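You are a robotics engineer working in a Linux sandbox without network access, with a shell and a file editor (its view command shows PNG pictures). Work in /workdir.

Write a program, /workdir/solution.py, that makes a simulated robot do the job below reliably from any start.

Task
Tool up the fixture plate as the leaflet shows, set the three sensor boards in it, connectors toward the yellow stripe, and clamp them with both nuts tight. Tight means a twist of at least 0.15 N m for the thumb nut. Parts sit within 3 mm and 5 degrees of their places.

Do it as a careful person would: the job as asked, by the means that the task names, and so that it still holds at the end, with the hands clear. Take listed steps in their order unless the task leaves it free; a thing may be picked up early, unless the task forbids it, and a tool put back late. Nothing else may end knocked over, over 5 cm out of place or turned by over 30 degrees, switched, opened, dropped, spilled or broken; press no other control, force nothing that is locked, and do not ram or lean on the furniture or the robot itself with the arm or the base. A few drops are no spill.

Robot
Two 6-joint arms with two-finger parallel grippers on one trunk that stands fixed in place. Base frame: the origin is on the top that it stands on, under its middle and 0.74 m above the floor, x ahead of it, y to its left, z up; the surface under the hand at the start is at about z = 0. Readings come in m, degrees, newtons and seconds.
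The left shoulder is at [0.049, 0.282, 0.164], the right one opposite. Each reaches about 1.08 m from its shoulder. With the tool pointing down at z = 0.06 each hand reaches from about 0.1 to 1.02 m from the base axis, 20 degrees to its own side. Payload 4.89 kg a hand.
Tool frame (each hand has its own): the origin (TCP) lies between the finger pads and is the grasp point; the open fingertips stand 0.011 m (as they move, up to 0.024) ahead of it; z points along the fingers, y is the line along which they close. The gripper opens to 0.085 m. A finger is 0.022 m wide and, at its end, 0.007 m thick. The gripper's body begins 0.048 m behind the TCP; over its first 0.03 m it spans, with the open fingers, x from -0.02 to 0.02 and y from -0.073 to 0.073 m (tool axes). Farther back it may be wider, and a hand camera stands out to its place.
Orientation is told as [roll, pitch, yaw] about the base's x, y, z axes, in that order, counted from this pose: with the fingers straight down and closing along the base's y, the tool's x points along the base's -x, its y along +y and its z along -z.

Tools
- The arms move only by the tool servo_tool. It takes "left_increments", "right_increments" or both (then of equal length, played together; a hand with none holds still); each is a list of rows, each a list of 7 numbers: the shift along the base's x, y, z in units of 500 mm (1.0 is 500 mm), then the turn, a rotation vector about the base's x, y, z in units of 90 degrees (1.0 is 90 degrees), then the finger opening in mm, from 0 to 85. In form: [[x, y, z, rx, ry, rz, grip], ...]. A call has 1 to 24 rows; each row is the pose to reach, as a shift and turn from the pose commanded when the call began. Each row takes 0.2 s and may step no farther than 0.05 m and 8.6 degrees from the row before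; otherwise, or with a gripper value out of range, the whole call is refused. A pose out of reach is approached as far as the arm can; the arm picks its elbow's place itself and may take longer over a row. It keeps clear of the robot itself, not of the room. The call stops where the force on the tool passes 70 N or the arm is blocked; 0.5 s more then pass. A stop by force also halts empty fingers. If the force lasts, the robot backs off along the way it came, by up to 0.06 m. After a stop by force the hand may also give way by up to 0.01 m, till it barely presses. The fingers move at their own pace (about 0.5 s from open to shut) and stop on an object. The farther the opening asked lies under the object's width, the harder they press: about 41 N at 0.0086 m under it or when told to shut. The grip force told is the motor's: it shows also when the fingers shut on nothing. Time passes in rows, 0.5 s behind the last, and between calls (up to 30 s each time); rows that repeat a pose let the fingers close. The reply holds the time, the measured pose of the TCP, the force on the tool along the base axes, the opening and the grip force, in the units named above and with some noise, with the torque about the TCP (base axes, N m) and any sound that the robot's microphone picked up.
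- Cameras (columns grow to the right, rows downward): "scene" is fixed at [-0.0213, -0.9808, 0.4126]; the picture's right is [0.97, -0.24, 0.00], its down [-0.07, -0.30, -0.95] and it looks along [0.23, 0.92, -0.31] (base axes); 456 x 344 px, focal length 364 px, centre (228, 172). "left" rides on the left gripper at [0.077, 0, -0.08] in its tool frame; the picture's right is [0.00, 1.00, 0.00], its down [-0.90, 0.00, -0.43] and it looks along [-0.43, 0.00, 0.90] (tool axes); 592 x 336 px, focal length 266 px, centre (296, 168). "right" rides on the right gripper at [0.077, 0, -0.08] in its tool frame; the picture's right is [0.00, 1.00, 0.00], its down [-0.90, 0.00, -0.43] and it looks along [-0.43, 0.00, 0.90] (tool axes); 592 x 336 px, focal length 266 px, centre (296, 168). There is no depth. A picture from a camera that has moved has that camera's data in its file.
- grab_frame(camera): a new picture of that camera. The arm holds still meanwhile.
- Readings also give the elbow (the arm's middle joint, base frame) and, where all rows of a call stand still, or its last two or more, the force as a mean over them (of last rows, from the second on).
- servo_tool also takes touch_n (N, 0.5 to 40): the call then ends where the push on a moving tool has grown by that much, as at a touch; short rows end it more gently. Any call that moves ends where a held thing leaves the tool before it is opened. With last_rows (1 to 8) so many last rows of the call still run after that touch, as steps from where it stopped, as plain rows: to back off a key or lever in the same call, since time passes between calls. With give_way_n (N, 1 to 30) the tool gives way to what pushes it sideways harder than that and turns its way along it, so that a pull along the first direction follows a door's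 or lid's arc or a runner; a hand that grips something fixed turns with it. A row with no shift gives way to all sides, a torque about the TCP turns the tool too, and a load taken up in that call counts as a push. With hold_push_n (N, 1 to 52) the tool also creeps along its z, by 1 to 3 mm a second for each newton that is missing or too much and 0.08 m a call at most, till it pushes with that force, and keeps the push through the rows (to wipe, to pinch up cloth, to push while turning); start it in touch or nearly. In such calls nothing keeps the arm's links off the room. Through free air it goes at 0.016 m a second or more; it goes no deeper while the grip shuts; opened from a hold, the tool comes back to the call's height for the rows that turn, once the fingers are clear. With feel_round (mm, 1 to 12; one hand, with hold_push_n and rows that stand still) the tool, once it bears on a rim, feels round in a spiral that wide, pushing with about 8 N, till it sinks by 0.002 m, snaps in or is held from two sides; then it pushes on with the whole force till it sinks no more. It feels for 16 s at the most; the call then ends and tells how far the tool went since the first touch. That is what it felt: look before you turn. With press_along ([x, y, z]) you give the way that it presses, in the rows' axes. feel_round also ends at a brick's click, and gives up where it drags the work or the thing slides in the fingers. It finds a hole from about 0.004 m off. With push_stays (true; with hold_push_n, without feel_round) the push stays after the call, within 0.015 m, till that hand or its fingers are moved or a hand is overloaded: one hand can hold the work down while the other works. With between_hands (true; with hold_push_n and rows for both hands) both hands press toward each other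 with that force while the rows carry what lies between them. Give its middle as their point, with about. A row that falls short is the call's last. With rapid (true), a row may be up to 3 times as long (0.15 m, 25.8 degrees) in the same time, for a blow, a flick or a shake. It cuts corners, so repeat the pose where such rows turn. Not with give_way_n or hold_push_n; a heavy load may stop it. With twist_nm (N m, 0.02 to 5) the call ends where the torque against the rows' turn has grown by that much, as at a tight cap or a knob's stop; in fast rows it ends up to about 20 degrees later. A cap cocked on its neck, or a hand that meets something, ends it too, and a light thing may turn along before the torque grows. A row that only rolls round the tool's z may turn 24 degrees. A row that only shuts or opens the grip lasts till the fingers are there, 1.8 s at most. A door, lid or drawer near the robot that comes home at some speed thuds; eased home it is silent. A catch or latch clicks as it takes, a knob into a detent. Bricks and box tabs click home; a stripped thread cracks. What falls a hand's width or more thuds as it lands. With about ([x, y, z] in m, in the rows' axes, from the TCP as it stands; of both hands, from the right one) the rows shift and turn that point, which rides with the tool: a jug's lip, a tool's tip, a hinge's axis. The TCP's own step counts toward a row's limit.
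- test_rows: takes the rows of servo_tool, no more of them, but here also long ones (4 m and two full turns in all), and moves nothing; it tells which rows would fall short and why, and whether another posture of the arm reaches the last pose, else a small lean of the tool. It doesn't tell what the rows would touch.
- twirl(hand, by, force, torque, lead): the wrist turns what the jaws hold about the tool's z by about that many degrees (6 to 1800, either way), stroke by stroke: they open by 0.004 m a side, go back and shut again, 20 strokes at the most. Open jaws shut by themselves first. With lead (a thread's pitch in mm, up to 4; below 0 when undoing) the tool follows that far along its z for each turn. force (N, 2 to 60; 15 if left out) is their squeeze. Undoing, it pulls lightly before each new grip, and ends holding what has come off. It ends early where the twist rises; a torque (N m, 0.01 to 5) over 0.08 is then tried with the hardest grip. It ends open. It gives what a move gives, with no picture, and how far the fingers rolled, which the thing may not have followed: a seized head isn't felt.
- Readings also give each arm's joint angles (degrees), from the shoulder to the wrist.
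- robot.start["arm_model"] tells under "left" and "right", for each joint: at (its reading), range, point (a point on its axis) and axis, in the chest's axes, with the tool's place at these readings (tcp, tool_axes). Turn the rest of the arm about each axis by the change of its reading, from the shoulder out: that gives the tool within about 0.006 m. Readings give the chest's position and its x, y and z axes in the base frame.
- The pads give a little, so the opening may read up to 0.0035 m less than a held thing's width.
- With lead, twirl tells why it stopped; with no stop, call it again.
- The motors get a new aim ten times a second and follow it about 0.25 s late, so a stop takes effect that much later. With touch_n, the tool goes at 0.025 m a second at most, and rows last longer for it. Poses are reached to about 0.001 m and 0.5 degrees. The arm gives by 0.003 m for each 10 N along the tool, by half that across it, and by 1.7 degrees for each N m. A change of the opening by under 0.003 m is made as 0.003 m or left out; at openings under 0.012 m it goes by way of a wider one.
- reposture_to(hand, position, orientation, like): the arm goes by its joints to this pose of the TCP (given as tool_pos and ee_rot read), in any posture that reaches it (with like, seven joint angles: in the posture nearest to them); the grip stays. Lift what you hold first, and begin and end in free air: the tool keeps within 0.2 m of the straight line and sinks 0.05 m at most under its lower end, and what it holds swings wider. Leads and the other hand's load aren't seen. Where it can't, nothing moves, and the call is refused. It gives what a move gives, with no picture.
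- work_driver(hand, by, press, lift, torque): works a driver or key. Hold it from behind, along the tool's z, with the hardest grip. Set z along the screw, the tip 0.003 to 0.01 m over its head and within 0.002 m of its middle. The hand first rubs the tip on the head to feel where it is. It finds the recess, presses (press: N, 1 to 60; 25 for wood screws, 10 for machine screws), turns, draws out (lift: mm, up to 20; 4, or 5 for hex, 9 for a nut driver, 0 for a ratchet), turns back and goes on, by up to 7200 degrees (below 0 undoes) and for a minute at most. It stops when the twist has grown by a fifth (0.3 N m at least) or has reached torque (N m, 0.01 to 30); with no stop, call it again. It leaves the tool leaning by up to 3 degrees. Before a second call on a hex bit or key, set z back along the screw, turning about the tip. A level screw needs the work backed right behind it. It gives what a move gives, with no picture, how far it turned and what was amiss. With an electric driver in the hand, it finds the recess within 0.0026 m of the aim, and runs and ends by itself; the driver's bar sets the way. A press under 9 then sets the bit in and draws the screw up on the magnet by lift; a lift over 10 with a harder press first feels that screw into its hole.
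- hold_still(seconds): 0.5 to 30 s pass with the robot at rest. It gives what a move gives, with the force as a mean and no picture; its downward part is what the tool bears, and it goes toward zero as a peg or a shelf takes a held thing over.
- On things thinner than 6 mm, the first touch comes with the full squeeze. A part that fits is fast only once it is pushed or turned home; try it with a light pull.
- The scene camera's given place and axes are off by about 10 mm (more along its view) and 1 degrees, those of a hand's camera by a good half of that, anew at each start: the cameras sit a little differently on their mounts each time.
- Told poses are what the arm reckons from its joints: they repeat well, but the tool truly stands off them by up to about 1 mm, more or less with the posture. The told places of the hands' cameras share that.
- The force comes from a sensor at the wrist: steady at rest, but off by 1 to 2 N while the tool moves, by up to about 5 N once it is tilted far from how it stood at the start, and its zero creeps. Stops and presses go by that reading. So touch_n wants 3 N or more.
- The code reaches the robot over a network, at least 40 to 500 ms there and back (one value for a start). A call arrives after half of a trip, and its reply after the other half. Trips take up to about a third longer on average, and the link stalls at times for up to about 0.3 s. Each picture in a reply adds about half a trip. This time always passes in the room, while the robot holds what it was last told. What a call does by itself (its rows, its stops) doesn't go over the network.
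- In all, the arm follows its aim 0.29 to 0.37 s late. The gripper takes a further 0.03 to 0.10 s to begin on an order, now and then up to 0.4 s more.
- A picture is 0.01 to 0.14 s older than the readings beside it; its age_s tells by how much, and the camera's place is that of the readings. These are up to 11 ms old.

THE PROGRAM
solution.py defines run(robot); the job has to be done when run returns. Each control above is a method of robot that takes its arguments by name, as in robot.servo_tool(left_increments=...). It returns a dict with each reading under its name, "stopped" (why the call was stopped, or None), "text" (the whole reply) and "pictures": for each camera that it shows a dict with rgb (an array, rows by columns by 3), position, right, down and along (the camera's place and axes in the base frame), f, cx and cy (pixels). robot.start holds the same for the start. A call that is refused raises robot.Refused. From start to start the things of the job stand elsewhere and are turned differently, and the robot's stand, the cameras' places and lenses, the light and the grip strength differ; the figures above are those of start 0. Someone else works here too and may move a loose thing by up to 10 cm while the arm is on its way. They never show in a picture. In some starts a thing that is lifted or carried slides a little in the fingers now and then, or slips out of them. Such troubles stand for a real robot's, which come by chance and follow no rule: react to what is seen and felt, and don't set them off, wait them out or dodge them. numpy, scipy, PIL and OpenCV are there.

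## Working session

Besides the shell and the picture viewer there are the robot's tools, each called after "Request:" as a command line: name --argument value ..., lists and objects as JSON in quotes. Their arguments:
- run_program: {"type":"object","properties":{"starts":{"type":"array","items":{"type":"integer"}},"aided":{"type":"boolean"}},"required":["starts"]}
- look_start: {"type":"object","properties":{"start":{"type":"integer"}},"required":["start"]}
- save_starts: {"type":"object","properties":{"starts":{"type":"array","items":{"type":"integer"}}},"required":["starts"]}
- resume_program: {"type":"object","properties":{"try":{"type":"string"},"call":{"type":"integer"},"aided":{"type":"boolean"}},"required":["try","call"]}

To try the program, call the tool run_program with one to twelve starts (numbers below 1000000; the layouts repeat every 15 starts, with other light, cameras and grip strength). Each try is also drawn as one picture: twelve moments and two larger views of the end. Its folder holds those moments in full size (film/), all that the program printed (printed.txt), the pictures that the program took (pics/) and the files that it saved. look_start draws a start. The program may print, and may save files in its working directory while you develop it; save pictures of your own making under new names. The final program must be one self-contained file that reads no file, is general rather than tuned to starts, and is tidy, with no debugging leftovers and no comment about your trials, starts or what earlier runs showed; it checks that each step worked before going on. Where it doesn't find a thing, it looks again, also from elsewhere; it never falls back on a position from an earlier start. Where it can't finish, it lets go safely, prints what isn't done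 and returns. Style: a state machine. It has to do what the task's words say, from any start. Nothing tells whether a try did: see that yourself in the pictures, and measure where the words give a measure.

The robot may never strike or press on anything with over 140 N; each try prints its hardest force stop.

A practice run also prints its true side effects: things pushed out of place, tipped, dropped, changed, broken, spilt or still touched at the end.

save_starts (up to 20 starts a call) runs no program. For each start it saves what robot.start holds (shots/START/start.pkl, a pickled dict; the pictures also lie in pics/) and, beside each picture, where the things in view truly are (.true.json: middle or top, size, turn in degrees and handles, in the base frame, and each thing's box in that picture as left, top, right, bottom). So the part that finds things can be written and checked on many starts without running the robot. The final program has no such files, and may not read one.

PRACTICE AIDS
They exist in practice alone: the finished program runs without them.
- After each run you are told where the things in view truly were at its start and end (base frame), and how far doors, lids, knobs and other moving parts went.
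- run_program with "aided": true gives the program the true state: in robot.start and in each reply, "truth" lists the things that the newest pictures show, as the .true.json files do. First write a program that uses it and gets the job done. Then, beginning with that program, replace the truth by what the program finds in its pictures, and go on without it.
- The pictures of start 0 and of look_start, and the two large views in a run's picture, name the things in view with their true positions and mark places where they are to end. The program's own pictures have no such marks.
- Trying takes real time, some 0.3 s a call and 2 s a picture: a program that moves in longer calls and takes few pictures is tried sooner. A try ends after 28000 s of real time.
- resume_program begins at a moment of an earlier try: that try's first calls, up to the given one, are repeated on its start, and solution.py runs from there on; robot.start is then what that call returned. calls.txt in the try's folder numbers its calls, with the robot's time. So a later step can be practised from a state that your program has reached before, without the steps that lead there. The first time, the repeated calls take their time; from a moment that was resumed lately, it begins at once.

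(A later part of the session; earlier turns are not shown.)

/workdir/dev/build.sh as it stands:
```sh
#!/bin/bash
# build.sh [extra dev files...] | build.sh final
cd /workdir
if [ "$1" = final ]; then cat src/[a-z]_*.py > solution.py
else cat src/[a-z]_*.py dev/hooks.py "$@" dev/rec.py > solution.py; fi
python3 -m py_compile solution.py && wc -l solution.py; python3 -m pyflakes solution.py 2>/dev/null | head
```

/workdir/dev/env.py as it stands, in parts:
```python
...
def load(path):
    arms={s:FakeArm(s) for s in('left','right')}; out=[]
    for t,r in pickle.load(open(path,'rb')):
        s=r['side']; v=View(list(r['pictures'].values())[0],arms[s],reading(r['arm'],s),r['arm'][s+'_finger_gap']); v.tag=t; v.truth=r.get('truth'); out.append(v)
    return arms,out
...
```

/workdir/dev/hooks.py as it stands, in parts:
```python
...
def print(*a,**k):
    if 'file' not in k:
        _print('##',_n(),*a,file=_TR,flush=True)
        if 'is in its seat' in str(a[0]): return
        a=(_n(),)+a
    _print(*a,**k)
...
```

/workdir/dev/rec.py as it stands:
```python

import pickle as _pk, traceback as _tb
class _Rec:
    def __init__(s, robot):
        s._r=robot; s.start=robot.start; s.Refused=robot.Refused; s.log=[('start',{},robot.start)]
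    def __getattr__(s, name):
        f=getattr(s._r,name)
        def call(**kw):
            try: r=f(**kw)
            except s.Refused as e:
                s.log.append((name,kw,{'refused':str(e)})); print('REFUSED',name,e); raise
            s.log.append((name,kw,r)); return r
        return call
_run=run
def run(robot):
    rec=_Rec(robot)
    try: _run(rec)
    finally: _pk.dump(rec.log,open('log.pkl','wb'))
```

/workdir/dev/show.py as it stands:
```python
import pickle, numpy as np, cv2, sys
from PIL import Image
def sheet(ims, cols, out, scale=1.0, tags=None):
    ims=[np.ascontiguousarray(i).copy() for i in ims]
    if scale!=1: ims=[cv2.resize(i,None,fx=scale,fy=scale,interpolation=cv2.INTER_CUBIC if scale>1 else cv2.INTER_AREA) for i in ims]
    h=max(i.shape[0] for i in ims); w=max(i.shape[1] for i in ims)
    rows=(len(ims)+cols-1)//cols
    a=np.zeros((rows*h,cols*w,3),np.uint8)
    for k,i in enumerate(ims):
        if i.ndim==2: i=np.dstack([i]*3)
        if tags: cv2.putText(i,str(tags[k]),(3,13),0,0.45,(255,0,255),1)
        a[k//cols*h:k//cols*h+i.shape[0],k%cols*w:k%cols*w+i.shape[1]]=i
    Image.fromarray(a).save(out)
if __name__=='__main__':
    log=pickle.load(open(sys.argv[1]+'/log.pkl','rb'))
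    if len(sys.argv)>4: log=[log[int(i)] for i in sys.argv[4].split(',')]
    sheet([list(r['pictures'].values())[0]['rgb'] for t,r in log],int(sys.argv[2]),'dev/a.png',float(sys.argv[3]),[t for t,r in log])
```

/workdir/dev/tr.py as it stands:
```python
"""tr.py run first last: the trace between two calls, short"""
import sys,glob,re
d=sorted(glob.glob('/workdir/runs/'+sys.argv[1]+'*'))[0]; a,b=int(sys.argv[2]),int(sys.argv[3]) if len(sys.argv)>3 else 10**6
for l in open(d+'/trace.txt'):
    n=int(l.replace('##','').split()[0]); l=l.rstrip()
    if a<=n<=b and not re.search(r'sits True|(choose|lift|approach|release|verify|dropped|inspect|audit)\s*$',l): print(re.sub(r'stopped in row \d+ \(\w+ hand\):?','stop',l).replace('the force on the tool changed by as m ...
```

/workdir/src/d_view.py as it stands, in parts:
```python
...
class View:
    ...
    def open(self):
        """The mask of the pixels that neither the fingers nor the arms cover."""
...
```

View /workdir/pics/m.png

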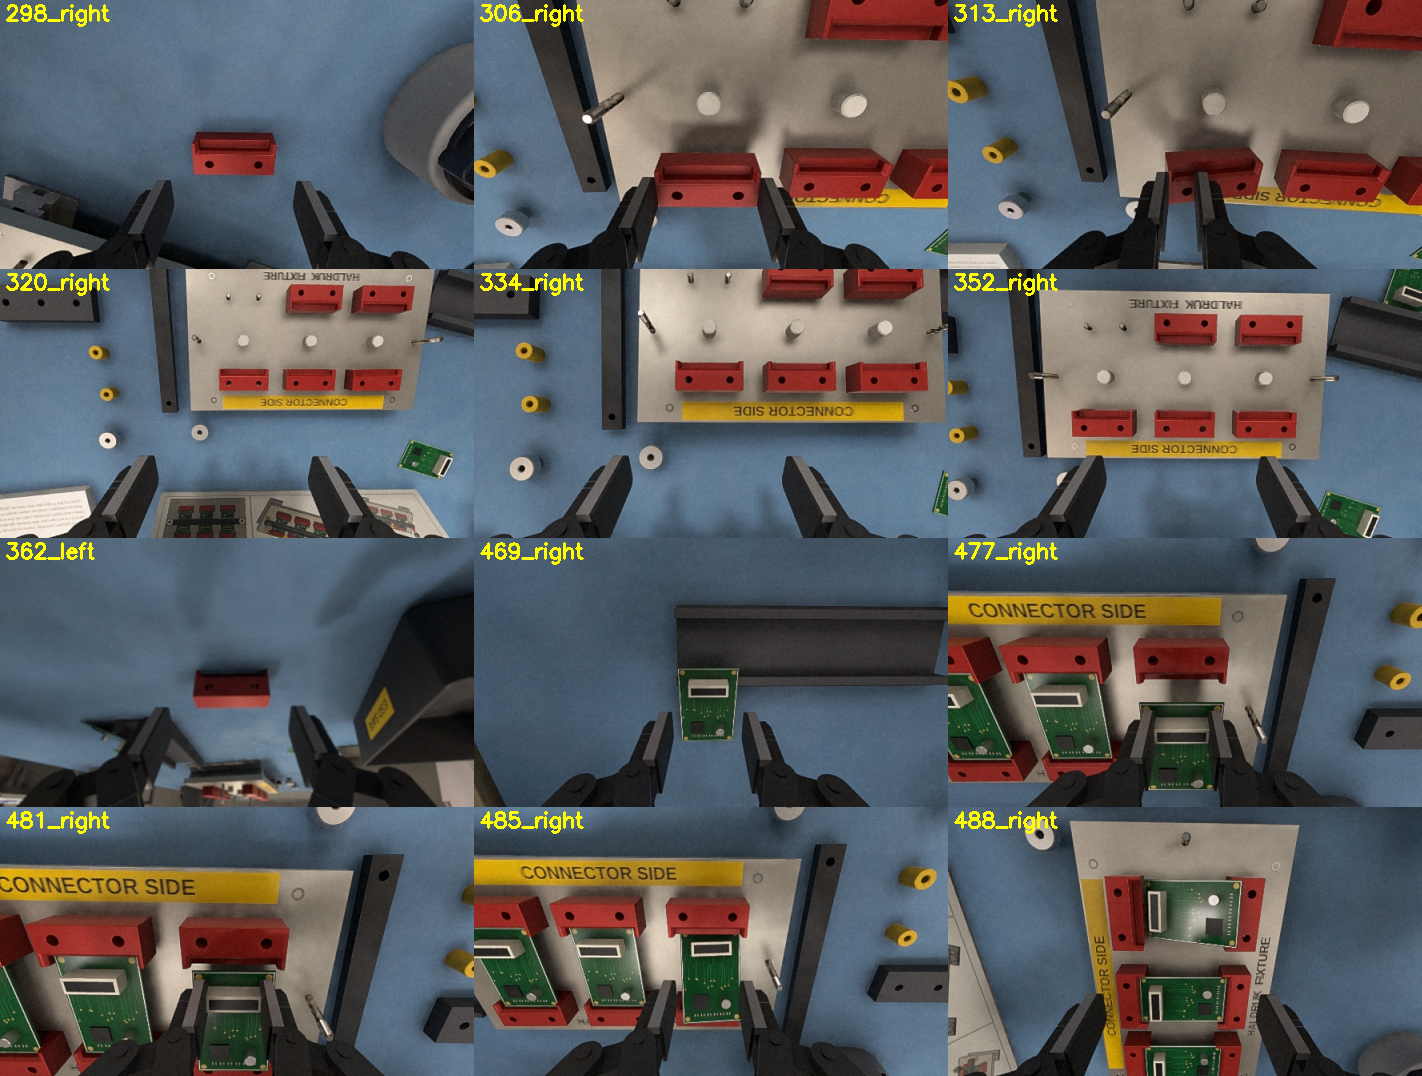

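```bash
cd /workdir && cp -r src data/src_v5 && sed -n 70,120p dev/hooks.py && dev/build.sh && grep -n "class Arm" solution.py && sed -n "$(grep -n 'class Arm' solution.py | cut -d: -f1),+135p" solution.py
```

```text
_tt=Job.thread_takes
def _tts(self):
    r=_tt(self); trace('    thread',r,[ (x[2][self.arm.side+'_tool_pos'][2],x[2][self.arm.side+'_ft_force'][2]) for x in self.robot.log[-5:]]); return r
Job.thread_takes=_tts

_note=Arm.note
def _nt(self,reply):
    self.force=np.array(reply[self.side+'_ft_force']); return _note(self,reply)
Arm.note=_nt
_ht=Job.holds_twist
def _hts(self,seated):
    n=len(self.robot.log); r=_ht(self,seated); s=self.arm.side
    trace('    twist',r,self.robot.log[n-1][2].get('fingers rolled'),self.robot.log[n-1][2].get('stopped'),'grip',max(x[2][s+'_grasp_force'] for x in self.robot.log[n:]),*[int(round(100*x[2][s+'_ft_torque'][2])) for x in self.robot.log[n:]]); return r
Job.holds_twist=_hts
2700 solution.py
810:class Arm:
class Arm:
    """One arm: its latest readings, the pose that it was last told to hold (its aim), and its load.

    The load is the points, in the tool's axes, that a held part may take up.
    """

    ROWS = 20

    def __init__(self, robot, side):
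        self.robot, self.side = robot, side
        self.sign = 1.0 if side == "left" else -1.0
        self.kinematics = Kinematics(robot.start, side)
        self.note(robot.start)
        self.opening = min(self.gap, 0.085)
        picture = robot.start["pictures"][side]
        axes = Rotation.from_matrix(np.column_stack([picture[k] for k in ("right", "down", "along")]))
        self.mount = inverse(self.tool) @ pose(picture["position"], axes.as_matrix())
        self.table_colour = np.median(np.reshape(picture["rgb"], (-1, 3)), axis=0).astype(np.float32) + 1.0
        self.rest = hand_pose((-0.28, 0.68 * self.sign, 0.42), 140 * self.sign)
        self.other, self.plate, self.load = None, None, None

    def note(self, reply):
        """Takes the readings from a reply; the aim is then taken to be the measured pose."""
        def reading(name):
            return np.array(reply[f"{self.side}_{name}"], float)

        lean = Rotation.from_euler("xyz", reading("ee_rot"), degrees=True).as_matrix()
        self.tool = pose(reading("tool_pos"), lean) @ DOWN
        self.angles = np.delete(reading("joint angles"), 2)
        self.gap, self.twist = float(reading("finger_gap")), reading("ft_torque")[2]
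        self.stopped = reply.get("stopped") or next((key for key in reply if "out of reach" in key), None)
        self.aim, self.doubt = self.tool, 1.0
        return reply

    def rows(self, targets):
        steps = np.array([difference(target, self.aim) for target in targets])
        for before, step in zip(steps, steps[1:]):
            other_way = step[3:] - 2 * math.pi * unit(step[3:])
            if np.linalg.norm(other_way - before[3:]) < np.linalg.norm(step[3:] - before[3:]):
                step[3:] = other_way
        steps *= [2.0] * 3 + [2 / math.pi] * 3
        return {f"{self.side}_increments": [step.tolist() + [self.opening / MM] for step in steps]}

    def reaches(self, targets):
        """Whether the robot says that it can pass through the poses."""
        try:
            reply = self.robot.test_rows(**self.rows(some_of(targets, 24)))
        except self.robot.Refused:
            return False
        return not any("fall short" in key for key in reply)

    def follow(self, targets, **options):
        """Goes through poses that lie a row apart; returns False if a call was stopped."""
        for first in range(0, len(targets), self.ROWS):
            batch, start, doubt = targets[first:first + self.ROWS], self.aim, self.doubt
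            self.note(self.robot.servo_tool(**self.rows(batch), **options))
            if self.stopped and "touch_n" in options:
                way = difference(batch[-1], start)
                share = difference(self.tool, start)[:3] @ way[:3] / max(way[:3] @ way[:3], 1e-12)
                self.aim = nudged(start, share * way)
            elif not self.stopped and "hold_push_n" not in options:
                free = not options and distance(batch[-1], start) > 5 * MM
                gain = doubt / (doubt + 1.0) if free else 0.0
                self.aim = nudged(batch[-1], gain * difference(self.tool, batch[-1]))
                self.doubt = doubt * (1.0 - gain) + 0.01
            elif not self.stopped:
                self.doubt = 20.0
            if self.stopped:
                return False
        return True

    def move(self, target, stride=0.03, **options):
        return self.follow(straight(self.aim, target, stride), **options)

    def grip(self, opening):
        self.opening = float(np.clip(opening, 0.0, 0.085))
        return self.follow([self.aim])

    def spans(self, width):
        """Whether the fingers stand as they do on something of that width."""
        return -0.005 < self.gap - width < 0.003

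    def withdraw(self, opening, length):
        """Opens the hand and draws it back along its fingers."""
        self.load, self.opening = None, opening
        self.follow([raised(self.aim, 0.5 * MM)] * 4)
        self.move(backed(self.aim, length), 0.015)

    def bulk(self, at_rest=False):
        """The balls that fill the arm, as Kinematics.balls gives them; the load counts as link 8."""
        centres, radii, links = self.kinematics.balls(self.kinematics.joints(self.rest) if at_rest else self.angles)
        load = np.zeros((0, 3)) if at_rest or self.load is None else apply(self.tool, some_of(self.load, 40))
        return np.vstack([centres[0], load]), np.append(radii, [0.01] * len(load)), np.append(links, [8] * len(load))

    def look(self):
        picture = self.robot.grab_frame(camera=self.side)["pictures"][self.side]
        centres, radii, links = self.bulk()
        far_centres, far_radii, _ = self.other.bulk()
        bulk = np.vstack([centres[links < 4], far_centres]), np.concatenate([radii[links < 4], far_radii])
        return View(picture, self, self.tool, self.gap, bulk)

    def viewing(self, point, reach, yaw, pitch, row=0.12):
        """The tool pose that has a point at that reach from the camera, above the picture's middle."""
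        tool = hand_pose((0, 0, 0), yaw, pitch)
        return pose(np.asarray(point) - apply(tool @ self.mount, reach * unit([0.0, -row, 1.0]))) @ tool


# --------------------------------------------------------------------------------------
# What stands on the table
# --------------------------------------------------------------------------------------

CELL, GRID_ORIGIN, GRID_SIZE = 0.002, np.array([-0.2, -1.0]), (600, 1000)
# Each arm's foot takes up more room than it shows: a brim, under which low parts can lie.
FOOT_RADIUS, BRIM_RADIUS, BRIM_BOTTOM, BRIM_TOP = 0.078, 0.100, 0.026, 0.070


def cells_of(points):
    index = np.rint((points[..., :2] - GRID_ORIGIN) / CELL).astype(int)
    return np.clip(index[..., 0], 0, GRID_SIZE[0] - 1), np.clip(index[..., 1], 0, GRID_SIZE[1] - 1)


def on_grid(view, image, height):
    """A view's image laid onto the level grid, whose rows run along x and whose columns run along y."""
    lens = np.array([[view.focal, 0, view.centre[0]], [0, view.focal, view.centre[1]], [0, 0, 1]])
    plane = np.array([[0, CELL, GRID_ORIGIN[0]], [CELL, 0, GRID_ORIGIN[1]], [0, 0, height], [0, 0, 1]])
    homography = lens @ (inverse(view.camera) @ plane)[:3]
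    grid = cv2.warpPerspective(image, homography, GRID_SIZE[::-1], flags=cv2.INTER_LINEAR | cv2.WARP_INVERSE_MAP)
    across, down, corner = homography[2].astype(np.float32)
    rows, columns = (np.arange(count, dtype=np.float32) for count in GRID_SIZE)
    grid[across * columns < -(down * rows + corner)[:, None]] = 0
    return grid


def disc(radius):
    steps = np.arange(-math.floor(radius), math.floor(radius) + 1)
    return (np.hypot(steps[:, None], steps) <= radius).astype(np.uint8)
```

Request:
run_program --starts '[710404]'

```text
start 710404: the program ran to its end; ended at 1622 s after 580 calls; force stops 0; side effects: none; picture: runs/048_start710404/film.png
truly, at the start (base frame, m): support pin middle [0.259, -0.39, 0.012], turned -173.0 degrees; stop block middle [0.389, 0.212, 0.011], turned 162.0 degrees; stop block middle [0.103, -0.131, 0.011], turned 117.0 degrees; sensor board middle [0.243, 0.263, 0.02], turned -104.0 degrees; support pin middle [0.381, -0.485, 0.012], turned -127.0 degrees; stop block middle [0.167, 0.077, 0.011], turned -140.0 degrees; sensor board middle [0.183, 0.135, 0.009], turned -108.0 degrees; support pin middle [0.31, -0.544, 0.012], turned -159.0 degrees; stop block middle [0.416, 0.332, 0.011], turned -9.0 degrees; sensor board middle [0.487, 0.082, 0.006], turned -17.0 degrees; hold-down bar middle [0.252, -0.331, 0.008], turned 2.0 degrees; spacer sleeve middle [0.376, -0.412, 0.01], turned -31.0 degrees; spacer sleeve middle [0.318, -0.421, 0.01], turned 91.0 degrees; thumb nut middle [0.432, -0.283, 0.01], turned -176.0 degrees; thumb nut middle [0.444, -0.418, 0.01], turned 133.0 degrees; leaflet middle [0.634, -0.14, 0.133], turned -90.0 degrees
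truly, at the end (base frame, m): stop block middle [0.352, -0.058, 0.053], turned 90.0 degrees; stop block middle [0.258, -0.222, 0.053], turned -90.0 degrees; sensor board middle [0.305, -0.222, 0.062], turned -90.0 degrees; stop block middle [0.352, -0.14, 0.053], turned 90.0 degrees; stop block middle [0.258, -0.058, 0.053], turned -90.0 degrees; sensor board middle [0.306, -0.14, 0.062], turned -90.0 degrees; stop block middle [0.258, -0.14, 0.053], turned -90.0 degrees; stop block middle [0.352, -0.222, 0.053], turned 90.0 degrees; sensor board middle [0.305, -0.058, 0.062], turned -90.0 degrees; hold-down bar middle [0.305, -0.14, 0.066], turned -90.0 degrees; spacer sleeve middle [0.305, -0.277, 0.052], turned 92.0 degrees; thumb nut middle [0.305, -0.277, 0.083], turned 136.0 degrees; thumb nut middle [0.305, -0.003, 0.083], turned 156.0 degrees
198 A block stopped 15.6 mm above its seat.
217 A block slipped out of the fingers.
245 examine block(129.4 -116.5 -0.2|y-158.8 t0.0)
343 A board slipped out of the fingers.
375 examine board(342.9 81.9 -0.2|y-4.8 t0.0)
581 The job is done.
```

```bash
cd /workdir; python3 dev/tr.py 048 180 218; grep -h "stopped .* above" runs/04[0-7]*/printed.txt | sed 's/^[0-9]* //' | sort | uniq -c
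```

```text
181     lower [1.3 -0.1 -0.3|0.1 -0.3 0.0] [0.1 0.5 0.6] stop
181 insert  gap 60.1 F [0.1 0.5 0.6] stop 
## 184 A block is in its seat.
184 choose  block (195.1 219.6 -0.0|y-153.0 t0.0) right w60 o68 lean0 c15+24 -> SEAT (352.5 -139.9 42.0|y-180.0 t0.0)
186     measure_loose 1 views sup 0.96 n 107 [0.4 -0.4 -0.0|0.0 -0.0 -0.2]
188     lower [-0.0 0.5 0.1|-0.1 0.2 0.2] [ 0.1 -0.1  0.6]
189 grasp  gap 60.1 F [-0.4  0.1  0.5]
193 carry  gap 60.1 F [ 0.1 -0.2 -0.3]
194     measure_held sup 0.33 n 33 [0.0 0.0 0.0|0.0 0.0 0.0]
194     plate_offset sup 0.69 n 42 [-0.1 -0.3 0.0|0.0 0.0 0.0]
197     lower [0.2 0.2 15.1|0.1 -0.0 -0.2] [0.2 0.1 0.7] stop
198     feel [-0.7 -0.3 0.5|0.1 -0.7 0.1] [1.  0.7 0.4] {'stopped': 'stop it sank and bears again, or is held from two sides
## 198 A block stopped 15.6 mm above its seat.
200     measure_held sup 0.32 n 32 [0.0 0.0 0.0|0.0 0.0 0.0]
200     plate_offset sup 0.69 n 43 [-0.2 -0.2 0.0|0.0 0.0 -0.1]
203     lower [0.2 0.2 9.6|0.1 0.2 0.0] [-0.3  0.1  0.8] stop
204 insert  gap 60.1 F [-0.3  0.1  0.8] stop 
## 207 A block is in its seat.
207 choose  block (102.8 -131.4 0.0|y-152.3 t0.0) right w60 o69 lean0 c42+15 -> SEAT (352.5 -221.9 42.0|y-180.0 t0.0)
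210     measure_loose 1 views sup 0.95 n 106 [0.6 0.1 -0.1|0.0 -0.0 -0.3]
212     lower [0.2 -0.4 0.1|0.1 0.1 0.1] [ 0.  -0.3  0.1]
213 grasp  gap 60.1 F [-0.1  0.1  0.3]
217 carry  gap 0.0 F [-0.5  0.3 -0.2] stop the held thing left the tool
## 217 A block slipped out of the fingers.
      1 A block stopped 15.4 mm above its seat.
```

```bash
cd /workdir && cat > solution.py <<'E'
def run(robot):
    print(robot.start["text"][:900])
E
sed -n '262,276p' runs/047_start710404/calls.txt
```

```text
262 604.5 s grab_frame
263 606.1 s servo_tool
264 607.3 s servo_tool
265 608.6 s servo_tool
266 625.9 s servo_tool
267 627.5 s servo_tool
268 627.7 s grab_frame
269 629.0 s servo_tool
270 631.2 s servo_tool
271 632.5 s servo_tool
272 634.4 s servo_tool
273 636.0 s servo_tool
274 638.1 s servo_tool
275 638.3 s grab_frame
276 643.2 s servo_tool
```

Request:
resume_program --try "047_start710404" --call 269

```text
start 710404: the program ran to its end; ended at 629 s after 0 calls; force stops 1, the hardest at 84 N; side effects: none; picture: runs/049_start710404/film.png
truly, at the start (base frame, m): support pin middle [0.259, -0.39, 0.012], turned -173.0 degrees; stop block middle [0.389, 0.212, 0.011], turned 162.0 degrees; stop block middle [0.103, -0.131, 0.011], turned 117.0 degrees; sensor board middle [0.243, 0.263, 0.02], turned -104.0 degrees; support pin middle [0.381, -0.485, 0.012], turned -127.0 degrees; stop block middle [0.167, 0.077, 0.011], turned -140.0 degrees; sensor board middle [0.183, 0.135, 0.009], turned -108.0 degrees; support pin middle [0.31, -0.544, 0.012], turned -159.0 degrees; stop block middle [0.416, 0.332, 0.011], turned -9.0 degrees; sensor board middle [0.487, 0.082, 0.006], turned -17.0 degrees; hold-down bar middle [0.252, -0.331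, 0.008], turned 2.0 degrees; spacer sleeve middle [0.376, -0.412, 0.01], turned -31.0 degrees; spacer sleeve middle [0.318, -0.421, 0.01], turned 91.0 degrees; thumb nut middle [0.432, -0.283, 0.01], turned -176.0 degrees; thumb nut middle [0.444, -0.418, 0.01], turned 133.0 degrees; leaflet middle [0.634, -0.14, 0.133], turned -90.0 degrees
truly, at the end (base frame, m): support pin middle [0.305, -0.222, 0.044], turned -158.0 degrees; stop block middle [0.352, -0.058, 0.053], turned 90.0 degrees; stop block middle [0.352, -0.222, 0.053], turned 90.0 degrees; sensor board middle [0.243, 0.263, 0.02], turned -104.0 degrees; support pin middle [0.305, -0.14, 0.044], turned -67.0 degrees; stop block middle [0.352, -0.14, 0.053], turned 90.0 degrees; sensor board middle [0.183, 0.135, 0.009], turned -108.0 degrees; stop block middle [0.426, 0.34, 0.013], turned -15.0 degrees; stop block middle [0.258, -0.14, 0.053], turned -90.0 degrees; sensor board middle [0.487, 0.082, 0.006], turned -17.0 degrees; hold-down bar middle [0.252, -0.331, 0.008], turned 2.0 degrees; spacer sleeve middle [0.376, -0.412, 0.01], turned -31.0 degrees; spacer sleeve middle [0.318, -0.421, 0.01], turned 91.0 degrees; thumb nut middle [0.432, -0.283, 0.01], turned -176.0 degrees; thumb nut middle [0.444, -0.418, 0.01], turned 133.0 degrees; pin holder middle [0.255, -0.485, 0.008], turned -90.0 degrees
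time_s: 629.0
left_tool_pos: [-0.2803, 0.6796, 0.42]
left_ee_rot: [0.2, -0.2, 139.9]
left_ft_force: [0.1, 0.2, -0.7]
left_ft_torque: [-0.01, 0.04, 0.01]
left_finger_gap: 0.0244
left_grasp_force: 0.1
left_joint angles: [-160.8, -10.6, 0.0, 88.9, 78.6, 90.1, -20.9]
left_elbow: [0.1359, 0.401, 0.5819]
right_tool_pos: [0.3512, -0.2378, 0.0977]
right_ee_rot: [-4.0, -0.6, 1.7]
right_ft_force: [0.0, 1.0, -0.8]
right_ft_torque: [-0.1, 0.01, 0.01]
right_finger_gap: 0.0
right_grasp_force: 28.6
right_joint angles: [12.1, -11.7, 0.0, 139.6, 127.8, 94.1, 10.5]
right_elbow: [-0.0252, -0.431, 0.58]
right joints allow a turn about the tool's z of: [160.0, -180.0]
chest position: [0.0002, 0.0001, 0.1641]
chest axes: [[1.0, 0.0004, -0.0001], [-0.0004, 1.0, 0.0], [0.0001, 0.0, 1.0]]
stops so far: 1, the hardest at 84 N
stopped in row 3 (right hand): the force on the tool passed its limit at 84 N (the readi
```

```bash
cd /workdir && cp data/final_v5.py solution.py
```

```text
(no output)
```

```bash
cd /workdir && python3 - <<'E'
import pickle,cv2,numpy as np
L=pickle.load(open('runs/048_start710404/log.pkl','rb'))
ims=[]
for k in range(170,208):
    n,kw,r=L[k]
    if n=='grab_frame':
        p=list(r['pictures'].values())[0]; im=cv2.cvtColor(np.array(p['rgb'],np.uint8),cv2.COLOR_RGB2BGR)[130:,150:450]
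        im=cv2.resize(im,None,fx=1.5,fy=1.5); cv2.putText(im,str(k),(5,20),0,0.7,(0,255,255),2); ims.append(im)
ims=ims[-6:]
cv2.imwrite('pics/m.png',np.vstack([np.hstack(ims[:3]),np.hstack(ims[3:])]))
E
grep -h "measure_held" runs/04[348]*/trace.txt | awk '{print $4}' | sort -n | head -20 | tr '\n' ' '; grep -h "measure_held" runs/04[348]*/trace.txt | wc -l; grep "measure_held" runs/0[34]*/trace.txt | awk '$4<0.5' | cut -c1-120
```

```text
0.32 0.33 0.42 0.57 0.62 0.62 0.67 0.68 0.69 0.70 0.71 0.71 0.72 0.72 0.72 0.72 0.74 0.74 0.74 0.74 222
runs/043_start48/trace.txt:117     measure_held sup 0.42 n 5 [0.3 0.0 0.0|-0.0 0.0 -0.0]
runs/048_start710404/trace.txt:194     measure_held sup 0.33 n 33 [0.0 0.0 0.0|0.0 0.0 0.0]
runs/048_start710404/trace.txt:200     measure_held sup 0.32 n 32 [0.0 0.0 0.0|0.0 0.0 0.0]
```

View /workdir/pics/m.png

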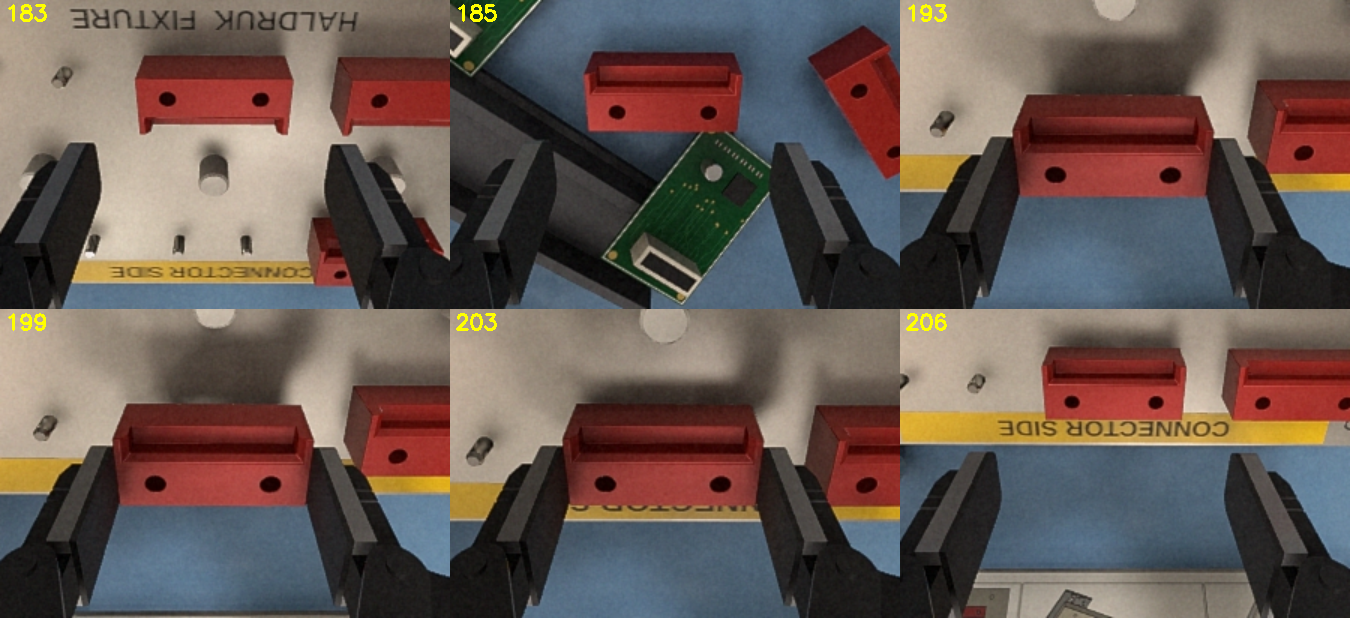

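```bash
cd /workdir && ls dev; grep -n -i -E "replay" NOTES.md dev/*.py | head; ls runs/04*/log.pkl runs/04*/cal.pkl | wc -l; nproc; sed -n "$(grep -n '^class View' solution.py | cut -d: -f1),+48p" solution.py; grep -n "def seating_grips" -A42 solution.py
```

```text
a.png
a.py
at.py
b.png
ba0.py
ba1.py
build.sh
close.png
drops.py
env.py
exp_drop.py
exp_tight.py
flip.py
geo.py
hooks.py
inj_aim.py
last.py
lib0.py
lint.py
loc.py
loc2.py
m0.png
m1.png
m2.png
mk_samples.py
mock.py
mont.py
mont2.py
only.py
ortho.py
p.py
rec.py
rerun.py
show.py
sub.py
t1.py
t2.py
t3.py
t4.py
t5.py
times.py
tk.py
tr.py
wide.png
wrapper.py
x1.py
x2.py
x3.py
x4.py
x5.py
x6.py
x7.py
xc.py
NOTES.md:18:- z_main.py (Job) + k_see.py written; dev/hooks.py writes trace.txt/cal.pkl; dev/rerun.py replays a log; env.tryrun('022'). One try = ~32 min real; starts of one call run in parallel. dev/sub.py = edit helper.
dev/at.py:5:    log,arms,V=replay(d+'/log.pkl',mounts,b+1)
dev/env.py:38:class Replay:
dev/env.py:41:def replay(path,mounts=None,upto=None):
dev/env.py:42:    log=pickle.load(open(path,'rb')); rb=Replay(log[0][2]); arms={s:Arm(rb,s) for s in('left','right')}
dev/env.py:57:    mounts,PP=pickle.load(open(d+'cal.pkl','rb')); log,arms,V=replay(d+'log.pkl',mounts)
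dev/env.py:70:    log,arms,V=replay(d+'/log.pkl',mounts); return log,arms,{v.call+1:v for v in V},PP
dev/env.py:91:    start,mounts,P,parts,scenery,table=pickle.load(open(path,'rb')); rb=Replay(start); A=[Arm(rb,s) for s in('left','right')]; A[0].other,A[1].other=A[1],A[0]
27
2
class View:
    """A hand camera's picture with the pose and the opening that the hand had."""

    TABLE_TONE = np.float32([0.75, 1.0, 1.23])
    FAINT = 4.0

    def __init__(self, picture, arm, tool, gap, robot_bulk=None):
        self.rgb = np.asarray(picture["rgb"])
        self.smooth = cv2.GaussianBlur(self.rgb.astype(np.float32), (0, 0), 0.6)
        self.focal, self.centre = picture["f"], np.array([picture["cx"], picture["cy"]]) - 0.5
        self.arm, self.tool, self.gap, self.robot_bulk = arm, tool, gap, robot_bulk
        self.fingers = finger_shape(round(gap / MM))
        some = self.smooth[::4, ::4].reshape(-1, 3)
        bluish = some[(some[:, 2] > 1.12 * some[:, 0]) & (some[:, 2] > 50)]
        if len(bluish) > 0.15 * len(some):
            arm.table_colour = np.median(bluish, axis=0)
        self.balance = self.TABLE_TONE / arm.table_colour

    def forget(self):
        """Drops what was worked out from the camera's place on the hand."""
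        for name in ("colours", "open"):
            self.__dict__.pop(name, None)

    def colours(self):
        """Masks of the colours of the table and of the parts, judged against the table's tone."""
        red, green, blue = np.moveaxis(self.smooth * self.balance + 0.02, 2, 0)
        table = ((blue > 1.30 * red) & (green > 0.42) & (blue > 1.06 * green)
                 & (np.abs(green ** 2 / (red * blue) - 1.08) < 0.2))
        masks = {"table": table,
                 "red": (red > 1.55 * green) & (red > 1.5 * blue) & (red > 0.2),
                 "yellow": ((red > 1.7 * blue) & (green > 1.45 * blue)
                            & (red > 0.95 * green) & (red < 1.5 * green) & (red > 0.45)),
                 "green": (green > 1.15 * red) & (green > 1.12 * blue) & (green > 0.2)}
        plain = ~(table | masks["red"] | masks["yellow"] | masks["green"])
        masks["pale"], masks["dark"] = plain & (green > 0.85), plain & (green <= 0.85)
        return {name: mask & self.open for name, mask in masks.items()}

    def fill(self, kind):
        """The mask of the pixels that a part of that kind could cover, with its holes and marks."""
        grey = self.colours["pale"] | self.colours["dark"]
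        light = grey & (self.smooth[..., 1] * self.balance[1] > 0.6)
        mask = {"pin": light, "nut": light, "bar": grey, "block": self.colours["red"], "board": self.colours["green"],
                "sleeve": self.colours["yellow"]}[kind]
        return cv2.morphologyEx(mask.astype(np.uint8), cv2.MORPH_CLOSE, disc(6)) & self.open

    def open(self):
        """The mask of the pixels that neither the fingers nor the arms cover."""
1423:def seating_grips(kind):
1424-    """The grips from straight above with which a part can be put into its seat."""
1425-    return [Grip(hand_pose(np.add(tips, (0, 0, fingertip(width))), yaw), width, cost)
1426-            for tips, yaws, width, cost in SEATING_HOLDS[kind] for yaw in yaws]
1427-
1428-
1429-@functools.lru_cache(maxsize=None)
1430-def moving_grips(kind, before, after):
1431-    """The grips with which a part can be taken from one stance and set down in another."""
1432-    shape, asides, grips = SHAPES[kind], np.linspace(-0.010, 0.010, 9 if kind in ROUND else 5), []
1433-    pad = np.array([(x, 0.0, -z) for x in np.arange(-0.010, 0.011, 0.002) for z in np.arange(0.001, 0.03, 0.002)])
1434-    for middle, axis, width, cost in FACES[kind]:
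1435-        fingers, tip = finger_shape(round(width / MM) + 6).skin(0.008), fingertip(width)
1436-        for flip, pitch, aside in itertools.product((0, 180), range(-180, 180, 15), asides):
1437-            centred = pose(middle) @ CLOSING[axis] @ hand_pose((0, 0, 0), flip, pitch)
1438-            leans = [lean_of(stance(kind, upward) @ centred) for upward in (before, after)]
1439-            if max(leans) > MOST_LEAN:
1440-                continue
1441-            for bite in np.arange(0.008, -0.009, -0.002):
1442-                tool = centred @ pose((aside, 0.0, bite - tip))
1443-                points = apply(tool, fingers) + tool[:3, 2] * (tip - fingertip(width + 0.006))
1444-                if (all(apply(stance(kind, upward), points)[:, 2].min() > 0.002 for upward in (before, after))
1445-                        and not shape.contains(points, 0.0015).any()):
1446-                    touching = [shape.contains(apply(tool, pad + (0, side * (width / 2 - 0.0012), tip)))
1447-                                for side in (-1, 1)]
1448-                    on_axis = np.abs(apply(tool, pad + (0, 0, tip)) - middle).max(axis=1).min() < 0.003
1449-                    area = min(map(np.sum, touching))
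1450-                    if area >= 6 and on_axis:
1451-                        grips.append(Grip(tool, width, cost + 0.6 * max(leans) + 200 / area + abs(aside) / MM))
1452-                    break
1453-    return grips
1454-
1455-
1456-def keeps_off(grip, other):
1457-    """Whether a hand can come to a grip on a part, and leave it, while a second hand has the other grip."""
1458-    tools = [inverse(other.tool) @ backed(grip.tool, length) for length in (0.0, 0.015, 0.03, 0.06)]
1459-    fingers = carried(tools, finger_shape(round((grip.width + 2 * PLAY) / MM)).skin(0.005)).reshape(-1, 3)
1460-    palm, held_on = carried(tools, PALM.skin(0.012)).reshape(-1, 3), finger_shape(round(other.width / MM))
1461-    return not (held_on.contains(fingers, 0.008).any() or held_on.contains(palm, 0.015).any()
1462-                or PALM.contains(np.vstack([fingers, palm]), 0.015).any())
1463-
1464-
1465-def partner_grips(kind, grip):
```

```bash
cd /workdir && sed -n 1,100p dev/env.py; grep -n "SEATING_HOLDS = " -A9 solution.py; cat dev/rerun.py; grep -n "def plain_twin" -A10 solution.py; grep -n "^class Seat" -A14 solution.py; grep -n "def leaflet_steps" -A16 solution.py
```

```text
import pickle, sys, glob, json, time
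sys.path.insert(0,'/workdir/dev')
from show import sheet
for _f in sorted(glob.glob('/workdir/src/[a-y]_*.py')): exec(compile(open(_f).read(),_f,'exec'))
np.set_printoptions(precision=4,suppress=True,linewidth=200)
NOMINAL=pose((0.077,0,-0.08),Rotation.from_euler('xyz',[-25.5,0,90],degrees=True).as_matrix())
class FakeArm:
    def __init__(s,side): s.side=side; s.mount=NOMINAL.copy(); s.table_colour=np.float32([100,140,170])
def reading(a,s): return pose(a[s+'_tool_pos'],Rotation.from_euler('xyz',a[s+'_ee_rot'],degrees=True).as_matrix())@DOWN
def load(path):
    arms={s:FakeArm(s) for s in('left','right')}; out=[]
    for t,r in pickle.load(open(path,'rb')):
        s=r['side']; v=View(list(r['pictures'].values())[0],arms[s],reading(r['arm'],s),r['arm'][s+'_finger_gap']); v.tag=t; v.truth=r.get('truth'); out.append(v)
    return arms,out
def draw(view,shape,frame,scale=5,size=None,others=(),width=2.5):
    m=Matches(view,shape,frame,width,others); px=view.project(apply(frame,m.edges[:,:3]))[0]
    allp=view.project(apply(frame,shape.skin(1)))[0]
    c=(allp.min(0)+allp.max(0))/2; h=(allp.max(0)-allp.min(0))/2+8 if size is None else np.array(size)/2
    o=c-h; W=(2*h*scale).astype(int)
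    im=cv2.warpAffine(view.rgb,np.array([[scale,0,-o[0]*scale],[0,scale,-o[1]*scale]],float),tuple(W),flags=cv2.INTER_CUBIC)
    for p,f,s in zip(px,m.found,m.strength):
        cv2.circle(im,tuple(((p-o)*scale).round().astype(int)),1,(0,255,0),-1)
        if s>3: cv2.circle(im,tuple(((f-o)*scale).round().astype(int)),1,(255,0,255),-1)
    return im
def fmt(T): return '(%.1f %.1f %.1f | yaw %.2f tilt %.2f)'%(*(T[:3,3]*1000),yaw_of(T),tilt_of(T))
def loadlog(run,mounts=None):
    path=sorted(glob.glob(f'/workdir/runs/{run}*/log.pkl'))[0] if not str(run).endswith('.pkl') else run
    log=pickle.load(open(path,'rb')); arms={s:FakeArm(s) for s in('left','right')}; V=[]; last=log[0][2]
    if mounts:
        for s in arms: arms[s].mount=mounts[s]
    for i,(n,kw,r) in enumerate(log):
        if 'left_tool_pos' in r: last=r
        if n=='grab_frame' and kw['camera'] in arms:
            s=kw['camera']; v=View(r['pictures'][s],arms[s],reading(last,s),last[s+'_finger_gap']); v.call=i; v.truth=r.get('truth'); v.reply=last; V.append(v)
    return log,arms,V
M0=pickle.load(open('/workdir/data/mount0.pkl','rb'))
KIND={'support pin':'pin','stop block':'block','sensor board':'board','spacer sleeve':'sleeve','hold-down bar':'bar','thumb nut':'nut'}
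class Replay:
    class Refused(Exception): pass
    def __init__(s,start): s.start=start
def replay(path,mounts=None,upto=None):
    log=pickle.load(open(path,'rb')); rb=Replay(log[0][2]); arms={s:Arm(rb,s) for s in('left','right')}
    arms['left'].other,arms['right'].other=arms['right'],arms['left']; V=[]
    for s in arms:
        if mounts: arms[s].mount=mounts[s]
    last=log[0][2]
    for i,(n,kw,r) in enumerate(log[:upto]):
        if 'left_tool_pos' in r:
            last=r
            for a in arms.values(): a.note(r)
        if n=='grab_frame' and kw['camera'] in arms:
            rb.grab_frame=lambda camera,r=r: r
            v=arms[kw['camera']].look(); v.call=i; v.truth=r.get('truth'); v.reply=last; V.append(v)
    return log,arms,V
def layout(L):
    d=sorted(p for p in glob.glob(f'/workdir/runs/0[12][019]_start{L}/cal.pkl'))[-1][:-7]
    mounts,PP=pickle.load(open(d+'cal.pkl','rb')); log,arms,V=replay(d+'log.pkl',mounts)
    truth=[]
    for t in [t for v in V for t in v.truth or []]+json.load(open('/workdir/data/truth.json'))[str(L)]:
        if not any(u['name']==t['name'] and np.linalg.norm(np.subtract(u['centre'],t['centre']))<0.004 for u in truth): truth.append(t)
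    P=flat(*((PP['left']+PP['right'])/2)[:2,3],PLATE_TOP,(yaw_of(PP['left'])+yaw_of(PP['right']))/2)
    return arms,V,P,truth
def hmap(H):
    im=cv2.applyColorMap((np.sqrt(H/0.29)*255).astype(np.uint8),cv2.COLORMAP_TURBO)[...,::-1]; return np.ascontiguousarray(im)
def terr(kind,T,u):
    c=apply(T,[0,0,u['size'][2]/2 if kind!='board' else 0.0063]); d=(c-np.array(u['centre']))*1000
    return d, 0 if kind in ROUND else wrap(yaw_of(T)-u['yaw']-90,180 if kind=='bar' else 360), tilt_of(T)-u['tilt']
def tryrun(name):
    d=sorted(glob.glob('/workdir/runs/'+name+'*'))[0]; mounts,PP=pickle.load(open(d+'/cal.pkl','rb'))
    log,arms,V=replay(d+'/log.pkl',mounts); return log,arms,{v.call+1:v for v in V},PP
def tframe(u):
    kind=KIND[u['name']]; return flat(*u['centre'],u['yaw']+90)@pose((0,0,-(u['size'][2]/2 if kind!='board' else 0.0063)))
def tnear(v,kind,p):
    c=[u for u in v.truth or [] if KIND.get(u['name'])==kind]
    return min(c,key=lambda u:np.linalg.norm(np.subtract(u['centre'],p))) if c else None
def crop(v,shape,frame,scale=5,half=32,others=()):
    im=draw(v,shape,frame,scale,(2*half,2*half),others); return im
def unpack(p,PP=None):
    a=FakeArm(p['side']); a.mount=p['mount']; a.plate=PP and PP[p['side']]
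    v=View(dict(rgb=p['rgb'],f=p['f'],cx=p['c'][0],cy=p['c'][1]),a,p['tool'],p['gap'],p['bulk']); v.balance=p['balance']; v.call=p['call']; return v
def cut(v,p,half=0.04,size=150,im=None):
    px,d=v.project(np.array(p,float)); s=size/2/(half*v.focal/d)
    return cv2.warpAffine(v.rgb if im is None else im,np.array([[s,0,size/2-px[0]*s],[0,s,size/2-px[1]*s]]),(size,size),flags=cv2.INTER_CUBIC)
def light_world(L):
    """arms and world of a layout without its pictures"""
    import os
    path=f'/workdir/data/light{L}.pkl'
    if not os.path.exists(path):
        WW=pickle.load(open('/workdir/data/worlds.pkl','rb')); arms,V,P,truth=layout(L); w=World(P,FEET_ARMS); w.parts=[Part(k,f) for k,f in WW[L][1]]; w.learn(V)
        pickle.dump((arms['left'].robot.start,{s:a.mount for s,a in arms.items()},P,WW[L][1],w.scenery,w.table()),open(path,'wb'))
    start,mounts,P,parts,scenery,table=pickle.load(open(path,'rb')); rb=Replay(start); A=[Arm(rb,s) for s in('left','right')]; A[0].other,A[1].other=A[1],A[0]
    for a in A: a.mount=mounts[a.side]; a.plate=P; a.angles=a.kinematics.joints(a.rest); a.aim=a.tool=a.rest
    w=World(P,FEET_ARMS); w.parts=[Part(k,f) for k,f in parts]; w.scenery=scenery; w.table=lambda: table
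    return A,w
class _K:
    def __init__(s,sign): s.kinematics=s; s.mirror=np.diag([1.,sign,1,1]); s.base=np.array([0.06,-0.42,0.164])
FEET_ARMS=[_K(-1),_K(1)]
def wrap(degrees, period=360.0): return (degrees + period / 2) % period - period / 2
1398:SEATING_HOLDS = {
1399-    "pin": [((0, 0, 0.0115), (0,), 0.014, 0)],
1400-    "block": [((0, 0, 0.003), (0, 180), 0.060, 0)]
1401-    + [((0, y, 0.003), (90, 270), 0.026, 5 + abs(y) / MM) for y in (0, -0.012, 0.012)],
1402-    "board": [((0.019, 0, 0.004), (0, 180), 0.032, 0)],
1403-    "sleeve": [((0, 0, 0.004), (0,), 0.018, 0)],
1404-    "bar": [((0, 0.034, 0.004), (90, 270), 0.022, 0)],
1405-    "nut": [((0, 0, 0.009), (0,), 0.0252, 0)]}
1406-
1407-# The middle between two faces that can be pinched, the axis along which they lie apart, the width and a cost.
"""Feeds a logged run's replies to the current code: python3 dev/rerun.py runs/X [last call]"""
import sys,pickle,os,glob,numpy as np
d=os.path.abspath(sorted(glob.glob('/workdir/runs/'+sys.argv[1]+'*'))[0]); LOG=pickle.load(open(d+'/log.pkl','rb')); os.chdir('/tmp')
exec(open('/workdir/dev/env.py').read()); exec(compile(open('/workdir/src/z_main.py').read(),'z_main','exec')); exec(compile(open('/workdir/dev/hooks.py').read(),'hooks','exec'))
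class Done(Exception): pass
class Player:
    class Refused(Exception): pass
    def __init__(s,last): s.start=LOG[0][2]; s.log=[LOG[0]]; s.last=last
    def __getattr__(s,name):
        def call(**kw):
            if len(s.log)>=min(s.last,len(LOG)): raise Done('end')
            n,k,r=LOG[len(s.log)]
            if n!=name or set(k)!=set(kw): raise Done('diverged at %d: %s vs logged %s'%(len(s.log),name,n))
            s.log.append(LOG[len(s.log)])
            if 'refused' in r: raise s.Refused(r['refused'])
            return r
        return call
job=Job(Player(int(sys.argv[2]) if len(sys.argv)>2 else 10**9))
try: job.run()
except Done as e: _print(e)
1386:def plain_twin(kind, frame):
1387-    """Of the poses in which a part looks the same, the one that has its own z and x axes highest."""
1388-    if kind == "sleeve" and frame[2, 2] < 0:
1389-        frame = frame @ END_OVER_END
1390-    if kind in ROUND:
1391-        return frame @ turn("z", math.degrees(math.atan2(frame[2, 1], frame[2, 0])))
1392-    return frame @ turn("z", 180) if kind == "bar" and frame[2, 0] < 0 else frame
1393-
1394-
1395-Grip = collections.namedtuple("Grip", "tool width cost")
1396-
1320:class Seat:
1321-    """A part's place in the plate's axes; the part begins to engage entry above it."""
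1322-
1323-    def __init__(self, kind, place, entry):
1324-        self.kind, self.place, self.entry = kind, place, entry
1325-        self.part, self.tight = None, False
1326-
1327-
1328-def leaflet_steps():
1329-    """The seats in the order of the leaflet."""
1330-    return ([Seat("pin", flat(0, y, -PEG), PEG) for y in SLOTS]
1331-            + [Seat("block", flat(side * 0.0475, y, 0, 90 + 90 * side), DOWEL_HEIGHT)
1332-               for y in SLOTS for side in (-1, 1)]
1333-            + [Seat("board", flat(0, y, LEDGE), 0.007) for y in SLOTS]
1334-            + [Seat("sleeve", flat(0, y), 0.039) for y in STUDS]
1328:def leaflet_steps():
1329-    """The seats in the order of the leaflet."""
1330-    return ([Seat("pin", flat(0, y, -PEG), PEG) for y in SLOTS]
1331-            + [Seat("block", flat(side * 0.0475, y, 0, 90 + 90 * side), DOWEL_HEIGHT)
1332-               for y in SLOTS for side in (-1, 1)]
1333-            + [Seat("board", flat(0, y, LEDGE), 0.007) for y in SLOTS]
1334-            + [Seat("sleeve", flat(0, y), 0.039) for y in STUDS]
1335-            + [Seat("bar", flat(0, 0, 0.016), 0.020)]
1336-            + [Seat("nut", flat(0, y, 0.031), 0.007) for y in STUDS])
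1337-
1338-
1339-class Part:
1340-    def __init__(self, kind, frame):
1341-        self.kind, self.shape, self.frame = kind, SHAPES[kind], frame
1342-        self.seat, self.inspected = None, False
1343-
1344-    @property
```

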